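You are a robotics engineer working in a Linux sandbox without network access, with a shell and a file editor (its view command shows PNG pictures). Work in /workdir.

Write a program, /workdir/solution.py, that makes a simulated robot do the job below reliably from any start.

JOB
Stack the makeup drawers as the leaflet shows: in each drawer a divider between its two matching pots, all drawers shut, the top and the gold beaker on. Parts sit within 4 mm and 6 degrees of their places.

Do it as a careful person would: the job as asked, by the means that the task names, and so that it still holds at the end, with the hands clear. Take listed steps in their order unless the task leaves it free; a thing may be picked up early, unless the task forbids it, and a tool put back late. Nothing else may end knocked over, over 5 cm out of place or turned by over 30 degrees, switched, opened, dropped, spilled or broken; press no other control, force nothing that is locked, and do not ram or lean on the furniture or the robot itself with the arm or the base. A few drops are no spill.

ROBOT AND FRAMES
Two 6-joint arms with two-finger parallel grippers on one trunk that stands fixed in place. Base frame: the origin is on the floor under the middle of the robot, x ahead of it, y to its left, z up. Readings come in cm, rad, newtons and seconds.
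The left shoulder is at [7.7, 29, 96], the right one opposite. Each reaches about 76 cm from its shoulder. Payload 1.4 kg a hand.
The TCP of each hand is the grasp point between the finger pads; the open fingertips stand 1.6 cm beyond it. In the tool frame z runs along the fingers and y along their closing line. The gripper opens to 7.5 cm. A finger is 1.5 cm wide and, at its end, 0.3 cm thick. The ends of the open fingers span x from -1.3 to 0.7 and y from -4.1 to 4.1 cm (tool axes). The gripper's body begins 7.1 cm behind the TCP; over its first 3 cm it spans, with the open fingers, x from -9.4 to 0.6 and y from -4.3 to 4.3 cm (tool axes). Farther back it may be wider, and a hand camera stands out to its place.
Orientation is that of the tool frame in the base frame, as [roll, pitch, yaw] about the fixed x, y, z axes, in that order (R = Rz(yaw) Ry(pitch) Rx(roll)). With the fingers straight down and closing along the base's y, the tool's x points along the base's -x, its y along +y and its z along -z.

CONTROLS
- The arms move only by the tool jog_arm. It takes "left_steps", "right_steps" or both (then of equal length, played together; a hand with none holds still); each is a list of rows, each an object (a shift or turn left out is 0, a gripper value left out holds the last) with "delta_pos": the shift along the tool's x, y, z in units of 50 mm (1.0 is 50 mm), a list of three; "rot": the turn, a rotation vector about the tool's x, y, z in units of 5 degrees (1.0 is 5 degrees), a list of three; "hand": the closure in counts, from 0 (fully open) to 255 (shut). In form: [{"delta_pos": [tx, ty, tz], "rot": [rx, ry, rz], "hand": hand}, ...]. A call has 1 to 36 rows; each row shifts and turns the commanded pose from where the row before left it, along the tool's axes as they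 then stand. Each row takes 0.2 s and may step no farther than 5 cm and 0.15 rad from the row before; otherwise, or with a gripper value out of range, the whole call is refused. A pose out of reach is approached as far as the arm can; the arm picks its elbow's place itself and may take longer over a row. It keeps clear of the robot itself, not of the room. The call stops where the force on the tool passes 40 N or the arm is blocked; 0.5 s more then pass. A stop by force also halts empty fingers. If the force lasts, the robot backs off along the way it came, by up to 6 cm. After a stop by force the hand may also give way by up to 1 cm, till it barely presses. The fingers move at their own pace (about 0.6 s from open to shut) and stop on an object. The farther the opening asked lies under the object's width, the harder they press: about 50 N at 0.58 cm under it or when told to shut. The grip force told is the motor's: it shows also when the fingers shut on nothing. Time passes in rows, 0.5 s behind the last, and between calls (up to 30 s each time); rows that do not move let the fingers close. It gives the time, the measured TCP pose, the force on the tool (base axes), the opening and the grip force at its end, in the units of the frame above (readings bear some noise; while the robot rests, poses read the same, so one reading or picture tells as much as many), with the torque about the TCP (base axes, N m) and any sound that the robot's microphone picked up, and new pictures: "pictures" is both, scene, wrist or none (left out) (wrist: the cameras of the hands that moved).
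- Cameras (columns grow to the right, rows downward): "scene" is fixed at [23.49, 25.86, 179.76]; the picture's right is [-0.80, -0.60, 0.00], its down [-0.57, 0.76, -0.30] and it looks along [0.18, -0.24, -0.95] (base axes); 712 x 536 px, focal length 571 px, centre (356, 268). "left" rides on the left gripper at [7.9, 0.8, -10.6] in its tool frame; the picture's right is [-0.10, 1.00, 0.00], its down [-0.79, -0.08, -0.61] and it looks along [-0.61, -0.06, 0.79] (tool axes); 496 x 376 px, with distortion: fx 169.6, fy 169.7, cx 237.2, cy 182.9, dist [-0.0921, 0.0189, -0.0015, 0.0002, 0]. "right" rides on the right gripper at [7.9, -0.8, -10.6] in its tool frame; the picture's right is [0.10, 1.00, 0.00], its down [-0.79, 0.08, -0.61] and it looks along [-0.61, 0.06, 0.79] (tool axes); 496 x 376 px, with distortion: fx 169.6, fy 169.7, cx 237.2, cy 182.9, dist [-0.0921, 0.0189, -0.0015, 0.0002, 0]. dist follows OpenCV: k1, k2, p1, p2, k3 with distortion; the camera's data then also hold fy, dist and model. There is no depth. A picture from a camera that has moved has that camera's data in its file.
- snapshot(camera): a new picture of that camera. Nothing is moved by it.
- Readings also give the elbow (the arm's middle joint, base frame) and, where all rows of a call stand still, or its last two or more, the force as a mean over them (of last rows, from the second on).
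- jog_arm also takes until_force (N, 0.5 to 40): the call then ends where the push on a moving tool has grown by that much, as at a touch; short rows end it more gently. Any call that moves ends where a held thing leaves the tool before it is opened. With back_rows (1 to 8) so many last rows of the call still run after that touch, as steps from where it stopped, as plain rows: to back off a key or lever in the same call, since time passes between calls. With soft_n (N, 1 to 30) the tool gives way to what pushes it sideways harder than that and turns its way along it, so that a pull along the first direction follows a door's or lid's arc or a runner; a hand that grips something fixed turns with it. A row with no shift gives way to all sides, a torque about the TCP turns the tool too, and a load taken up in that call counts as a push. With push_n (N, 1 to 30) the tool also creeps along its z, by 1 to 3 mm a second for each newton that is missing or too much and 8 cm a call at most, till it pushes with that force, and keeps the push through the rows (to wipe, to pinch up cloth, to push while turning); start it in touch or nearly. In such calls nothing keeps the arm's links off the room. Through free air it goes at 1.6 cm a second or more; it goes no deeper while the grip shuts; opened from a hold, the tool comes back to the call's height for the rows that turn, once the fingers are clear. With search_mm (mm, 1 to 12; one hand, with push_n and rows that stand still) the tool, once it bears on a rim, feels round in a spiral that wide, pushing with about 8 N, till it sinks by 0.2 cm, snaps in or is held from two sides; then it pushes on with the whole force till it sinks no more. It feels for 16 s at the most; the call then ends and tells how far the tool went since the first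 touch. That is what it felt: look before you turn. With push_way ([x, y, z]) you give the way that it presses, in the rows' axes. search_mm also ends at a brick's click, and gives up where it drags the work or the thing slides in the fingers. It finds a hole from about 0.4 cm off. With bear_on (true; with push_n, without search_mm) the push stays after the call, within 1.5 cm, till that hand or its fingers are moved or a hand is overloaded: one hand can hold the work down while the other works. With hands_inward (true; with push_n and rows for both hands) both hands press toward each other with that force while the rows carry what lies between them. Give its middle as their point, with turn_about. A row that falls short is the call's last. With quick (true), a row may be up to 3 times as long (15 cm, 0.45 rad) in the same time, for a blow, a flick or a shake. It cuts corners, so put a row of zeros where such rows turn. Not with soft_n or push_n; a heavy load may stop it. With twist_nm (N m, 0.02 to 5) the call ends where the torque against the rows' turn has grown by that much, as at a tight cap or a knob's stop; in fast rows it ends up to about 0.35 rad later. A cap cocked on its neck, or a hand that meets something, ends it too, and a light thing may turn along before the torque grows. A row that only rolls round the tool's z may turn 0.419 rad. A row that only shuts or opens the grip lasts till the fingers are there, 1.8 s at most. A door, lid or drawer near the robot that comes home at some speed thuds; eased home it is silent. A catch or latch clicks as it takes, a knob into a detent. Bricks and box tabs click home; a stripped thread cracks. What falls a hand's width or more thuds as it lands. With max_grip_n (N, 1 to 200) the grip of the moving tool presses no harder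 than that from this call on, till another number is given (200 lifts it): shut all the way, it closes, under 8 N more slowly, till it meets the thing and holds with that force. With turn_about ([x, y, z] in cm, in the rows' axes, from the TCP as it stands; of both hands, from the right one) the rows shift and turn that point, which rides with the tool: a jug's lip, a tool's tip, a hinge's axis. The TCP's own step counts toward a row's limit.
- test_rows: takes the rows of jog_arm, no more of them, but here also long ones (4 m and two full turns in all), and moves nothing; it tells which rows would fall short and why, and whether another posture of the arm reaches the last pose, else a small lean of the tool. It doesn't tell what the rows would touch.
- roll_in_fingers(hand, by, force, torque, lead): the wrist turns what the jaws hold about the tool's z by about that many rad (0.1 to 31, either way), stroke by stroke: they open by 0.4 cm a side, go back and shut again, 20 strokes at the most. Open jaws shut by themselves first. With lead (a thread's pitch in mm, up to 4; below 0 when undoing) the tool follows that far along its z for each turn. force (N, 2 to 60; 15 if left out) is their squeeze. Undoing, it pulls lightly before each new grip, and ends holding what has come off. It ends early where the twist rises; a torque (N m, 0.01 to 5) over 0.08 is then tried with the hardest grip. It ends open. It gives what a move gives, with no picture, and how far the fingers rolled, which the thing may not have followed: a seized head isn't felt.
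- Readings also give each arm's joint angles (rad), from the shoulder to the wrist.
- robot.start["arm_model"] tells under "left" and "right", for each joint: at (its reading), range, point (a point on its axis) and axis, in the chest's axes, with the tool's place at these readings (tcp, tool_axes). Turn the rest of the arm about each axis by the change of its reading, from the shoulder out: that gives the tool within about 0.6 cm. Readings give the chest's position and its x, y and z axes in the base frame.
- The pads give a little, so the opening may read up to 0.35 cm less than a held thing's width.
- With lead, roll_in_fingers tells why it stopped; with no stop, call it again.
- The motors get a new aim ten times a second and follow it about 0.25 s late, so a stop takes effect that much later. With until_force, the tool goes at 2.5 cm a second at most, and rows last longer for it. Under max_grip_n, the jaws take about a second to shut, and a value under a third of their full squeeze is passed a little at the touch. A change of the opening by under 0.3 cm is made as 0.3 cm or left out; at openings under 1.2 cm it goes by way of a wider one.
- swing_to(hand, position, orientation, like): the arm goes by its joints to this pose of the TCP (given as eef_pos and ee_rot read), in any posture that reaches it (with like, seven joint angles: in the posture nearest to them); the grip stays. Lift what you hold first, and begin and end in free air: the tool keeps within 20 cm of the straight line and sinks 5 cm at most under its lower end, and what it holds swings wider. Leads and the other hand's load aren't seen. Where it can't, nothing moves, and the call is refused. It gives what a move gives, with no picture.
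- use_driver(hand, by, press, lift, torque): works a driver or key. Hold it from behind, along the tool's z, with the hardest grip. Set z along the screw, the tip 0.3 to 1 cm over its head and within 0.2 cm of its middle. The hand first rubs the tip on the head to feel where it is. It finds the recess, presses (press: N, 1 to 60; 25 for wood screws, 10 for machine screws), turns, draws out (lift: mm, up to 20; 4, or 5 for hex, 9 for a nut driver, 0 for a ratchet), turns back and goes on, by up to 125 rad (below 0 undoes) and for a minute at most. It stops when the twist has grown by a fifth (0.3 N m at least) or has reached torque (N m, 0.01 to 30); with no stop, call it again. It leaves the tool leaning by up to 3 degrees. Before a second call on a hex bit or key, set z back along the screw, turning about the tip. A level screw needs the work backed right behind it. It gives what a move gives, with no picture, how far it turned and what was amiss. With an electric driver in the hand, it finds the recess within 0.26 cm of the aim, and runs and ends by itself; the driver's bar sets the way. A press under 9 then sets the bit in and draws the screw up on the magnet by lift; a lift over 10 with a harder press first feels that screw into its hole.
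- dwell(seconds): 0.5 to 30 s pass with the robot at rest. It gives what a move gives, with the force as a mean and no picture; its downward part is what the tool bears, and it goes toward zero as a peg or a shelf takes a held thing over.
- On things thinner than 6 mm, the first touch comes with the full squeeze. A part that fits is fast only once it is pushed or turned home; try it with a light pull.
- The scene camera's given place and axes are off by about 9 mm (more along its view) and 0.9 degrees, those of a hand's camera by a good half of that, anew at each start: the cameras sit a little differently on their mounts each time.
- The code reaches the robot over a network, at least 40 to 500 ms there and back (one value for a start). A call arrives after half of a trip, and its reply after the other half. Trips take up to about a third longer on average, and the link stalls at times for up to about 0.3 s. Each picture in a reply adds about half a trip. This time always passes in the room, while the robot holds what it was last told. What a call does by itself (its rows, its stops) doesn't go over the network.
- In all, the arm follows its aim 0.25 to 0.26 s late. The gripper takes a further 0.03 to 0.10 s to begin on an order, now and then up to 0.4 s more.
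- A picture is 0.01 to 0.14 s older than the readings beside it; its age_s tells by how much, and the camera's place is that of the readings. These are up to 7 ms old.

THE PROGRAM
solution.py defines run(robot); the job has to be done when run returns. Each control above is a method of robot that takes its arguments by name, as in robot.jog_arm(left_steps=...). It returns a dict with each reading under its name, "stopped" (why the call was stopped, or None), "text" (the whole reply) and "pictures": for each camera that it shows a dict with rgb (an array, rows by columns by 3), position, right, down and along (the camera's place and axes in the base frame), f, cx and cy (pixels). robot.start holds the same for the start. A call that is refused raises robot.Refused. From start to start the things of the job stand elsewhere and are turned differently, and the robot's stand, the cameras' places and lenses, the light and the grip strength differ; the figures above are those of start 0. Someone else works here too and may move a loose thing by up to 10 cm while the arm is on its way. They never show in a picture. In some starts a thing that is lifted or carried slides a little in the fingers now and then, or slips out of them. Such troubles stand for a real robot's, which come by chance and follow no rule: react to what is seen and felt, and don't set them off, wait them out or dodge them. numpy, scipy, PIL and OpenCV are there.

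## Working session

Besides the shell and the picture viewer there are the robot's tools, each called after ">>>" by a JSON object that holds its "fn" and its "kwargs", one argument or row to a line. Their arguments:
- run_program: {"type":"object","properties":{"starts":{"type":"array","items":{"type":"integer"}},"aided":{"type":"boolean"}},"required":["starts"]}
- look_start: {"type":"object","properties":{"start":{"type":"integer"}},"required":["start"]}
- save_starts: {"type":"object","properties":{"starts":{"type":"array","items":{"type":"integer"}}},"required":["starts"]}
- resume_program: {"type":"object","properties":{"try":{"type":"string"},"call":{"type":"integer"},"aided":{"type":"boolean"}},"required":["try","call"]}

Start 0 reads:
t: 0.0
left_eef_pos: [30.55, 12.98, 97.65]
left_ee_rot: [3.137, -0.012, 3.138]
left_contact_force: [-0.3, -0.4, 0.5]
left_ft_torque: [-0.02, 0.03, 0.03]
left_width: 7.5
left_gripper_force: 0.0
left_joint angles: [0.531, 0.257, 0.0, 1.552, 1.347, 1.569, 0.527]
left_elbow: [13.5, 25.62, 121.52]
right_eef_pos: [25.84, -47.03, 101.26]
right_ee_rot: [-3.124, 0.0, 3.14]
right_contact_force: [0.0, -0.4, 0.5]
right_ft_torque: [0.01, -0.03, 0.02]
right_width: 7.5
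right_gripper_force: 0.0
right_joint angles: [-0.604, 0.089, 0.0, 1.602, 1.44, 1.585, -0.602]
right_elbow: [9.58, -32.51, 122.31]
chest position: [0.02, -0.0, 95.99]
chest axes: [[1.0, -0.0002, 0.0], [0.0002, 1.0, 0.0], [0.0, 0.0, 1.0]]
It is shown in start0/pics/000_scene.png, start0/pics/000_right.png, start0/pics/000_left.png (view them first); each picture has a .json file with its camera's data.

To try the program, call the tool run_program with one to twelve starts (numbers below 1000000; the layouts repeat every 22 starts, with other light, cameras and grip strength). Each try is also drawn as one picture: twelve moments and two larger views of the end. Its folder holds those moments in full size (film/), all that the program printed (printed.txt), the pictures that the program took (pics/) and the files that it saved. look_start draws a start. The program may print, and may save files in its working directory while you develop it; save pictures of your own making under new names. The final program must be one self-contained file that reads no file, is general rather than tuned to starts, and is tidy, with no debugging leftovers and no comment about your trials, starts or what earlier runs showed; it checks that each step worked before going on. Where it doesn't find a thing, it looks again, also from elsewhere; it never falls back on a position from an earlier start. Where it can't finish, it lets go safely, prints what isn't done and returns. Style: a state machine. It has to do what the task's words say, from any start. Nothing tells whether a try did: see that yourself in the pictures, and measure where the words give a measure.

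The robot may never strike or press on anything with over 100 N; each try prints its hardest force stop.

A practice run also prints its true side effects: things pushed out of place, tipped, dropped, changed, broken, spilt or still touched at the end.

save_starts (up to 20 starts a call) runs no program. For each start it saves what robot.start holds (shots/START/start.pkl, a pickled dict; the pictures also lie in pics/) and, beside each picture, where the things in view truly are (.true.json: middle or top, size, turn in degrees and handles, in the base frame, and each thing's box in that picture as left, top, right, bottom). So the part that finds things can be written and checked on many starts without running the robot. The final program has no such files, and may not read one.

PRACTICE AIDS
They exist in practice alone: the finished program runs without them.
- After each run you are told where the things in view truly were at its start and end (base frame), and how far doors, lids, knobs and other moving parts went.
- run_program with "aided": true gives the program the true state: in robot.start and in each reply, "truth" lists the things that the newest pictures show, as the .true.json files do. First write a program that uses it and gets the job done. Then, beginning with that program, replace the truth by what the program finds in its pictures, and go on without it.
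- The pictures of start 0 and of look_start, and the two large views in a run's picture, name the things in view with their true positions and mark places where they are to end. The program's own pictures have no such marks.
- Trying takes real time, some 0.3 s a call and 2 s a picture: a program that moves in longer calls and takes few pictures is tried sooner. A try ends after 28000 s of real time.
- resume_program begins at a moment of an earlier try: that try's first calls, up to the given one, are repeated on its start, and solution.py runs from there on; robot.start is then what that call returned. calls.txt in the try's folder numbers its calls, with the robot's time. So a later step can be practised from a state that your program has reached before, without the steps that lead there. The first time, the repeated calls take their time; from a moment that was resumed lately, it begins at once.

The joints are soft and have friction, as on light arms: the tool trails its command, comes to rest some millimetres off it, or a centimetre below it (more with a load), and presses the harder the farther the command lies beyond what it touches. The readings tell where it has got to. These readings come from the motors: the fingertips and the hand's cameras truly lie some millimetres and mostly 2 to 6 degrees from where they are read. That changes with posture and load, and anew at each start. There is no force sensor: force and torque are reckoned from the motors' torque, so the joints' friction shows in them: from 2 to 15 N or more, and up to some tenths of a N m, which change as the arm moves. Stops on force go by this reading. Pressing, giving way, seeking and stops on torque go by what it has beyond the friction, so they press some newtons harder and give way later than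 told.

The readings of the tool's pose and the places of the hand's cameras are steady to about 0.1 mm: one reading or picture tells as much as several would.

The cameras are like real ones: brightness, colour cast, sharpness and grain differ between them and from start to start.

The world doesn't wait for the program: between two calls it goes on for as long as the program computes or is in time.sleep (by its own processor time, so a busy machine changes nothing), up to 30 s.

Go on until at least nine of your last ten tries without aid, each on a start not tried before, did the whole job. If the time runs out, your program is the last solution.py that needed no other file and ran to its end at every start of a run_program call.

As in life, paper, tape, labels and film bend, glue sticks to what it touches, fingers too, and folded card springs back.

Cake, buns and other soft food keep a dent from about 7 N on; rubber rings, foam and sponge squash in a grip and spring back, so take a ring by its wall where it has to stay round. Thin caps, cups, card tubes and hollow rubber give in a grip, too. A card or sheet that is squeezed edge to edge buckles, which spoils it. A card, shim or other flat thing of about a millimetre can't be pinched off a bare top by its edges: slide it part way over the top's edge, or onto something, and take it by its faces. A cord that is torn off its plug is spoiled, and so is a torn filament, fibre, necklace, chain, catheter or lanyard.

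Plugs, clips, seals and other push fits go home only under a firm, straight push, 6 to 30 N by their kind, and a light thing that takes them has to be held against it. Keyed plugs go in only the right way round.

```bash
cd /workdir; ls -laR . | head -50; cat start0/pics/*.json; nproc; free -g; python3 -c "import cv2, scipy, numpy; print(cv2.__version__, scipy.__version__, numpy.__version__)"; pip list 2>/dev/null
```

```text
.:
total 16
drwxr-xr-x  4 agent agent 4096 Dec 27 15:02 .
drwxr-xr-x 22 root  root  4096 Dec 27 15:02 ..
drwxr-xr-x  2 agent agent 4096 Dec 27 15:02 pics
drwxr-xr-x  3 agent agent 4096 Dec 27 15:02 start0

./pics:
total 8
drwxr-xr-x 2 agent agent 4096 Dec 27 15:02 .
drwxr-xr-x 4 agent agent 4096 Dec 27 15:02 ..

./start0:
total 12
drwxr-xr-x 3 agent agent 4096 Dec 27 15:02 .
drwxr-xr-x 4 agent agent 4096 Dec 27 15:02 ..
drwxr-xr-x 2 agent agent 4096 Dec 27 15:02 pics

./start0/pics:
total 1212
drwxr-xr-x 2 agent agent   4096 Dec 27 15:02 .
drwxr-xr-x 3 agent agent   4096 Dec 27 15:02 ..
-rw-r--r-- 1 agent agent    276 Jan  1  1970 000_left.json
-rw-r--r-- 1 agent agent 281472 Jan  1  1970 000_left.png
-rw-r--r-- 1 agent agent    274 Jan  1  1970 000_right.json
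-rw-r--r-- 1 agent agent 322307 Jan  1  1970 000_right.png
-rw-r--r-- 1 agent agent    197 Jan  1  1970 000_scene.json
-rw-r--r-- 1 agent agent 613395 Jan  1  1970 000_scene.png
{"position": [22.79, 13.77, 108.33], "right": [0.1014, 0.9948, 0.0037], "down": [0.7945, -0.0832, 0.6014], "along": [0.5987, -0.0581, -0.7989], "f": 169.6, "cx": 237.2, "cy": 182.9, "fy": 169.7, "dist": [-0.0921, 0.0189, -0.0015, 0.0002, 0], "model": "radial", "age_s": 0.045}{"position": [17.9, -47.6, 111.84], "right": [-0.0956, 0.9953, -0.0167], "down": [0.7876, 0.086, 0.6101], "along": [0.6088, 0.0452, -0.7921], "f": 169.6, "cx": 237.2, "cy": 182.9, "fy": 169.7, "dist": [-0.0921, 0.0189, -0.0015, 0.0002, 0], "model": "radial", "age_s": 0.035}{"position": [23.49, 25.86, 179.76], "right": [-0.7982, -0.6023, 0.0], "down": [-0.5737, 0.7603, -0.3048], "along": [0.1836, -0.2433, -0.9524], "f": 571.0, "cx": 356.0, "cy": 268.0, "age_s": 0.071}2
               total        used        free      shared  buff/cache   available
Mem:               3           0           3           0           0           3
Swap:              0           0           0
4.12.0 1.16.1 2.3.5
```

View /workdir/start0/pics/000_scene.png

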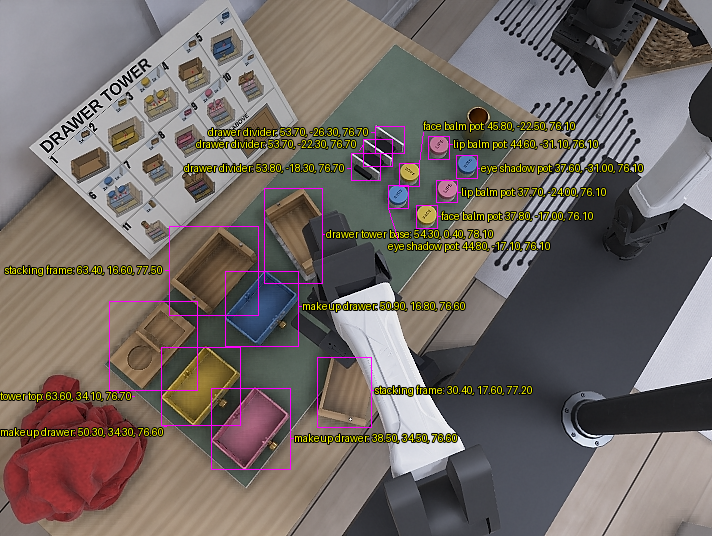

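View /workdir/start0/pics/000_right.png

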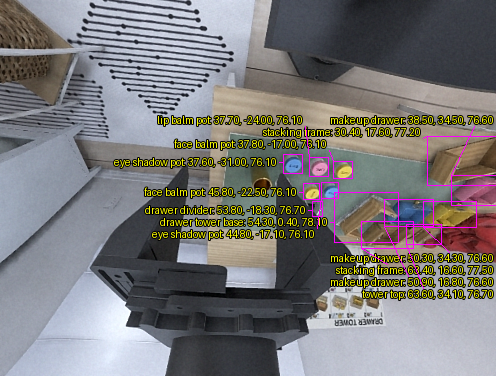

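View /workdir/start0/pics/000_left.png

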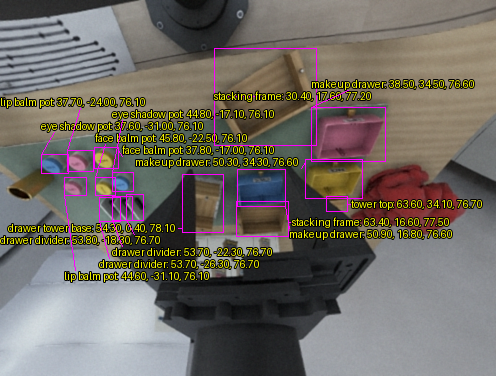

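>>> {"fn": "save_starts", "kwargs": {
  "starts": [0,1,2,3,4,5,6,7,8,9,10,11,12,13,14,15,16,17,18,19]
}}

```text
shots/0: start.pkl, pics/000_scene.true.json, pics/000_right.true.json, pics/000_left.true.json
shots/1: start.pkl, pics/000_scene.true.json, pics/000_right.true.json, pics/000_left.true.json
shots/2: start.pkl, pics/000_scene.true.json, pics/000_right.true.json, pics/000_left.true.json
shots/3: start.pkl, pics/000_scene.true.json, pics/000_right.true.json, pics/000_left.true.json
shots/4: start.pkl, pics/000_scene.true.json, pics/000_right.true.json, pics/000_left.true.json
shots/5: start.pkl, pics/000_scene.true.json, pics/000_right.true.json, pics/000_left.true.json
shots/6: start.pkl, pics/000_scene.true.json, pics/000_right.true.json, pics/000_left.true.json
shots/7: start.pkl, pics/000_scene.true.json, pics/000_right.true.json, pics/000_left.true.json
shots/8: start.pkl, pics/000_scene.true.json, pics/000_right.true.json, pics/000_left.true.json
shots/9: start.pkl, pics/000_scene.true.json, pics/000_right.true.json, pics/000_left.true.json
shots/10: start.pkl, pics/000_scene.true.json, pics/000_right.true.json, pics/000_left.true.json
shots/11: start.pkl, pics/000_scene.true.json, pics/000_right.true.json, pics/000_left.true.json
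shots/12: start.pkl, pics/000_scene.true.json, pics/000_right.true.json, pics/000_left.true.json
shots/13: start.pkl, pics/000_scene.true.json, pics/000_right.true.json, pics/000_left.true.json
shots/14: start.pkl, pics/000_scene.true.json, pics/000_right.true.json, pics/000_left.true.json
shots/15: start.pkl, pics/000_scene.true.json, pics/000_right.true.json, pics/000_left.true.json
shots/16: start.pkl, pics/000_scene.true.json, pics/000_right.true.json, pics/000_left.true.json
shots/17: start.pkl, pics/000_scene.true.json, pics/000_right.true.json, pics/000_left.true.json
shots/18: start.pkl, pics/000_scene.true.json, pics/000_right.true.json, pics/000_left.true.json
shots/19: start.pkl, pics/000_scene.true.json, pics/000_right.true.json, pics/000_left.true.json
```

```bash
cd /workdir; ls -la shots/0 shots/0/pics; cat shots/0/pics/000_scene.true.json; python3 -c "
import pickle
s=pickle.load(open('shots/0/start.pkl','rb'))
for k,v in s.items():
    if k!='pictures': print(k, ':', v)
for k,v in s['pictures'].items(): print(k, {a:(b if a!='rgb' else b.shape) for a,b in v.items()})
"
```

```text
shots/0:
total 2228
drwxr-xr-x  3 agent agent    4096 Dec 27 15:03 .
drwxr-xr-x 22 agent agent    4096 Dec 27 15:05 ..
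drwxr-xr-x  2 agent agent    4096 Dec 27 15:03 pics
-rw-r--r--  1 agent agent 2268725 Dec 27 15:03 start.pkl

shots/0/pics:
total 1180
drwxr-xr-x 2 agent agent   4096 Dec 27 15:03 .
drwxr-xr-x 3 agent agent   4096 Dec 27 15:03 ..
-rw-r--r-- 1 agent agent    276 Jan  1  1970 000_left.json
-rw-r--r-- 1 agent agent 267106 Jan  1  1970 000_left.png
-rw-r--r-- 1 agent agent   2661 Jan  1  1970 000_left.true.json
-rw-r--r-- 1 agent agent    274 Jan  1  1970 000_right.json
-rw-r--r-- 1 agent agent 309475 Jan  1  1970 000_right.png
-rw-r--r-- 1 agent agent   2584 Jan  1  1970 000_right.true.json
-rw-r--r-- 1 agent agent    197 Jan  1  1970 000_scene.json
-rw-r--r-- 1 agent agent 592200 Jan  1  1970 000_scene.png
-rw-r--r-- 1 agent agent   2671 Jan  1  1970 000_scene.true.json
{"time_s": 0.0, "things": [{"name": "drawer tower base", "centre": [54.3, 0.4, 78.1], "size": [15.6, 10.0, 6.6], "yaw": 161.0, "tilt": 0, "foot_top_z": [74.8, 81.3], "box": [264, 188, 322, 283]}, {"name": "makeup drawer", "centre": [50.3, 34.3, 76.6], "size": [11.6, 9.4, 3.6], "yaw": -91.0, "tilt": 0, "foot_top_z": [74.8, 78.4], "box": [161, 347, 240, 425]}, {"name": "drawer divider", "centre": [53.8, -18.3, 76.7], "size": [0.4, 7.1, 3.1], "yaw": -91.0, "tilt": 0, "foot_top_z": [75.2, 78.3], "box": [351, 153, 380, 180]}, {"name": "face balm pot", "centre": [37.8, -17.0, 76.1], "size": [3.8, 3.8, 2.7], "yaw": -91.0, "tilt": 0, "foot_top_z": [74.8, 77.5], "box": [416, 205, 437, 228]}, {"name": "face balm pot", "centre": [45.8, -22.5, 76.1], "size": [3.8, 3.8, 2.7], "yaw": -1.0, "tilt": 0, "foot_top_z": [74.8, 77.5], "box": [399, 163, 419, 186]}, {"name": "stacking frame", "centre": [63.4, 16.6, 77.5], "size": [14.2, 8.5, 5.4], "yaw": -91.0, "tilt": 0, "foot_top_z": [74.8, 80.1], "box": [169, 226, 258, 315]},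 {"name": "makeup drawer", "centre": [50.9, 16.8, 76.6], "size": [11.6, 9.4, 3.6], "yaw": -91.0, "tilt": 0, "foot_top_z": [74.8, 78.4], "box": [225, 271, 298, 346]}, {"name": "drawer divider", "centre": [53.7, -22.3, 76.7], "size": [0.4, 7.1, 3.1], "yaw": -91.0, "tilt": 0, "foot_top_z": [75.2, 78.3], "box": [363, 139, 392, 166]}, {"name": "eye shadow pot", "centre": [37.6, -31.0, 76.1], "size": [3.8, 3.8, 2.7], "yaw": -91.0, "tilt": 0, "foot_top_z": [74.8, 77.5], "box": [456, 155, 477, 178]}, {"name": "eye shadow pot", "centre": [44.8, -17.1, 76.1], "size": [3.8, 3.8, 2.7], "yaw": -91.0, "tilt": 0, "foot_top_z": [74.8, 77.5], "box": [388, 185, 408, 208]}, {"name": "stacking frame", "centre": [30.4, 17.6, 77.2], "size": [14.2, 8.5, 5.4], "yaw": -66.0, "tilt": 5, "foot_top_z": [74.0, 80.5], "box": [317, 357, 371, 427]}, {"name": "makeup drawer", "centre": [38.5, 34.5, 76.6], "size": [11.6, 9.4, 3.6], "yaw": -91.0, "tilt": 0, "foot_top_z": [74.8, 78.4], "box": [211, 388, 290, 469]}, {"name": "drawer divider", "centre": [53.7, -26.3, 76.7], "size": [0.4, 7.1, 3.1], "yaw": -91.0, "tilt": 0, "foot_top_z": [75.2, 78.3], "box": [375, 126, 404, 153]}, {"name": "lip balm pot", "centre": [37.7, -24.0, 76.1], "size": [3.8, 3.8, 2.7], "yaw": -91.0, "tilt": 0, "foot_top_z": [74.8, 77.5], "box": [436, 180, 457, 202]}, {"name": "lip balm pot", "centre": [44.6, -31.1, 76.1], "size": [3.8, 3.8, 2.7], "yaw": -91.0, "tilt": 0, "foot_top_z": [74.8, 77.5], "box": [428, 136, 449, 159]}, {"name": "tower top", "centre": [63.6, 34.1, 76.7], "size": [14.2, 8.5, 3.8], "yaw": -91.0, "tilt": 0, "foot_top_z": [74.8, 78.6], "box": [109, 301, 197, 390]}]}stopped : None
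text : t: 0.0
left_eef_pos: [30.55, 12.98, 97.65]
left_ee_rot: [3.137, -0.012, 3.138]
left_contact_force: [-0.3, -0.4, 0.5]
left_ft_torque: [-0.02, 0.03, 0.03]
left_width: 7.5
left_gripper_force: 0.0
left_joint angles: [0.531, 0.257, 0.0, 1.552, 1.347, 1.569, 0.527]
left_elbow: [13.5, 25.62, 121.52]
right_eef_pos: [25.84, -47.03, 101.26]
right_ee_rot: [-3.124, 0.0, 3.14]
right_contact_force: [0.0, -0.4, 0.5]
right_ft_torque: [0.01, -0.03, 0.02]
right_width: 7.5
right_gripper_force: 0.0
right_joint angles: [-0.604, 0.089, 0.0, 1.602, 1.44, 1.585, -0.602]
right_elbow: [9.58, -32.51, 122.31]
chest position: [0.02, -0.0, 95.99]
chest axes: [[1.0, -0.0002, 0.0], [0.0002, 1.0, 0.0], [0.0, 0.0, 1.0]]
t : 0.0
left_eef_pos : [30.55, 12.98, 97.65]
left_ee_rot : [3.137, -0.012, 3.138]
left_contact_force : [-0.3, -0.4, 0.5]
left_ft_torque : [-0.02, 0.03, 0.03]
left_width : 7.5
left_gripper_force : 0.0
left_joint angles : [0.531, 0.257, 0.0, 1.552, 1.347, 1.569, 0.527]
left_elbow : [13.5, 25.62, 121.52]
right_eef_pos : [25.84, -47.03, 101.26]
right_ee_rot : [-3.124, 0.0, 3.14]
right_contact_force : [0.0, -0.4, 0.5]
right_ft_torque : [0.01, -0.03, 0.02]
right_width : 7.5
right_gripper_force : 0.0
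right_joint angles : [-0.604, 0.089, 0.0, 1.602, 1.44, 1.585, -0.602]
right_elbow : [9.58, -32.51, 122.31]
chest position : [0.02, -0.0, 95.99]
chest axes : [[1.0, -0.0002, 0.0], [0.0002, 1.0, 0.0], [0.0, 0.0, 1.0]]
arm_model : {'left': {'at': [0.53058, 0.25639, 0.0, 1.55212, 1.34687, 1.5687, 0.52744], 'range': [[-2.58309, 3.01942], [-1.53589, 2.05949], [0.0, 0.0], [0.03491, 3.05433], [-1.53589, 1.53589], [0.03491, 3.10669], [-2.05949, 2.05949]], 'point': [[6.0, 30.0, -4.09], [7.72, 28.99, 0.0], [7.72, 28.99, 0.0], [13.5, 25.6, 25.54], [35.25, 12.84, 25.6], [38.57, 10.89, 18.15], [35.12, 12.91, 14.67]], 'axis': [[0.0, 0.0, -1.0], [0.506, 0.8625, 0.0], [0.0, 0.0, 0.0], [0.506, 0.8625, 0.0], [0.506, 0.8625, 0.0], [0.8625, -0.5059, -0.0138], [0.013, -0.0052, 0.9999]], 'slides': [False, False, False, False, False, False, False], 'tcp': [30.55, 12.99, 1.63], 'tool_axes': [[-0.9999, 0.003, 0.013], [0.0031, 1.0, 0.0052], [-0.013, 0.0052, -0.9999]]}, 'right': {'at': [-0.60371, 0.08954, 0.0, 1.60274, 1.44042, 1.58493, -0.60284], 'range': [[-2.58309, 3.01942], [-1.53589, 2.05949], [0.0, 0.0], [0.03491, 3.05433], [-1.53589, 1.53589], [0.03491, 3.10669], [-2.05949, 2.05949]], 'point': [[6.0, -30.0, -4.09], [7.65, -31.13, 0.0], [7.65, -31.13, 0.0], [9.59, -32.47, 26.29], [30.21, -46.69, 29.28], [33.51, -48.97, 21.92], [30.26, -46.79, 18.35]], 'axis': [[0.0, 0.0, 1.0], [0.5677, 0.8232, 0.0], [0.0, 0.0, 0.0], [0.5677, 0.8232, 0.0], [0.5677, 0.8232, 0.0], [-0.8232, 0.5677, -0.009], [-0.0006, -0.0167, -0.9999]], 'slides': [False, False, False, False, False, False, False], 'tcp': [25.85, -47.0, 5.26], 'tool_axes': [[-1.0, 0.0009, 0.0006], [0.0009, 0.9999, -0.0167], [-0.0006, -0.0167, -0.9999]]}}
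scene {'position': array([ 23.49,  25.86, 179.76]), 'right': array([-0.7982, -0.6023,  0.    ]), 'down': array([-0.5737,  0.7603, -0.3048]), 'along': array([ 0.1836, -0.2433, -0.9524]), 'f': 571.0, 'cx': 356.0, 'cy': 268.0, 'age_s': 0.071, 'rgb': (536, 712, 3)}
right {'position': array([ 17.9 , -47.6 , 111.84]), 'right': array([-0.0956,  0.9953, -0.0167]), 'down': array([0.7876, 0.086 , 0.6101]), 'along': array([ 0.6088,  0.0452, -0.7921]), 'f': 169.6, 'cx': 237.2, 'cy': 182.9, 'fy': 169.7, 'dist': array([-0.0921,  0.0189, -0.0015,  0.0002,  0.    ]), 'model': 'radial', 'age_s': 0.035, 'rgb': (376, 496, 3)}
left {'position': array([ 22.79,  13.77, 108.33]), 'right': array([0.1014, 0.9948, 0.0037]), 'down': array([ 0.7945, -0.0832,  0.6014]), 'along': array([ 0.5987, -0.0581, -0.7989]), 'f': 169.6, 'cx': 237.2, 'cy': 182.9, 'fy': 169.7, 'dist': array([-0.0921,  0.0189, -0.0015,  0.0002,  0.    ]), 'model': 'radial', 'age_s': 0.045, 'rgb': (376, 496, 3)}
```

>>> {"fn": "save_starts", "kwargs": {
  "starts": [20,21,22,23]
}}

```text
shots/20: start.pkl, pics/000_scene.true.json, pics/000_right.true.json, pics/000_left.true.json
shots/21: start.pkl, pics/000_scene.true.json, pics/000_right.true.json, pics/000_left.true.json
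shots/22: start.pkl, pics/000_scene.true.json, pics/000_right.true.json, pics/000_left.true.json
shots/23: start.pkl, pics/000_scene.true.json, pics/000_right.true.json, pics/000_left.true.json
```

```bash
cd /workdir; mkdir -p tmp; python3 -c "
import cv2, numpy as np
im=cv2.imread('shots/0/pics/000_scene.png')
cv2.imwrite('tmp/a.png',cv2.resize(im[0:280,0:330],None,fx=4,fy=4,interpolation=cv2.INTER_CUBIC))
cv2.imwrite('tmp/b.png',cv2.resize(im[170:500,90:400],None,fx=4,fy=4,interpolation=cv2.INTER_CUBIC))
cv2.imwrite('tmp/c.png',cv2.resize(im[60:260,320:540],None,fx=5,fy=5,interpolation=cv2.INTER_CUBIC))
for k in range(4):
    ims=[cv2.imread(f'shots/{i}/pics/000_scene.png') for i in range(k*6,k*6+6)]
    for i,m in enumerate(ims): cv2.putText(m,str(k*6+i),(10,30),0,1,(0,0,255),2)
    cv2.imwrite(f'tmp/m{k}.png',np.vstack([np.hstack(ims[:3]),np.hstack(ims[3:])]))
"
```

```text
(no output)
```

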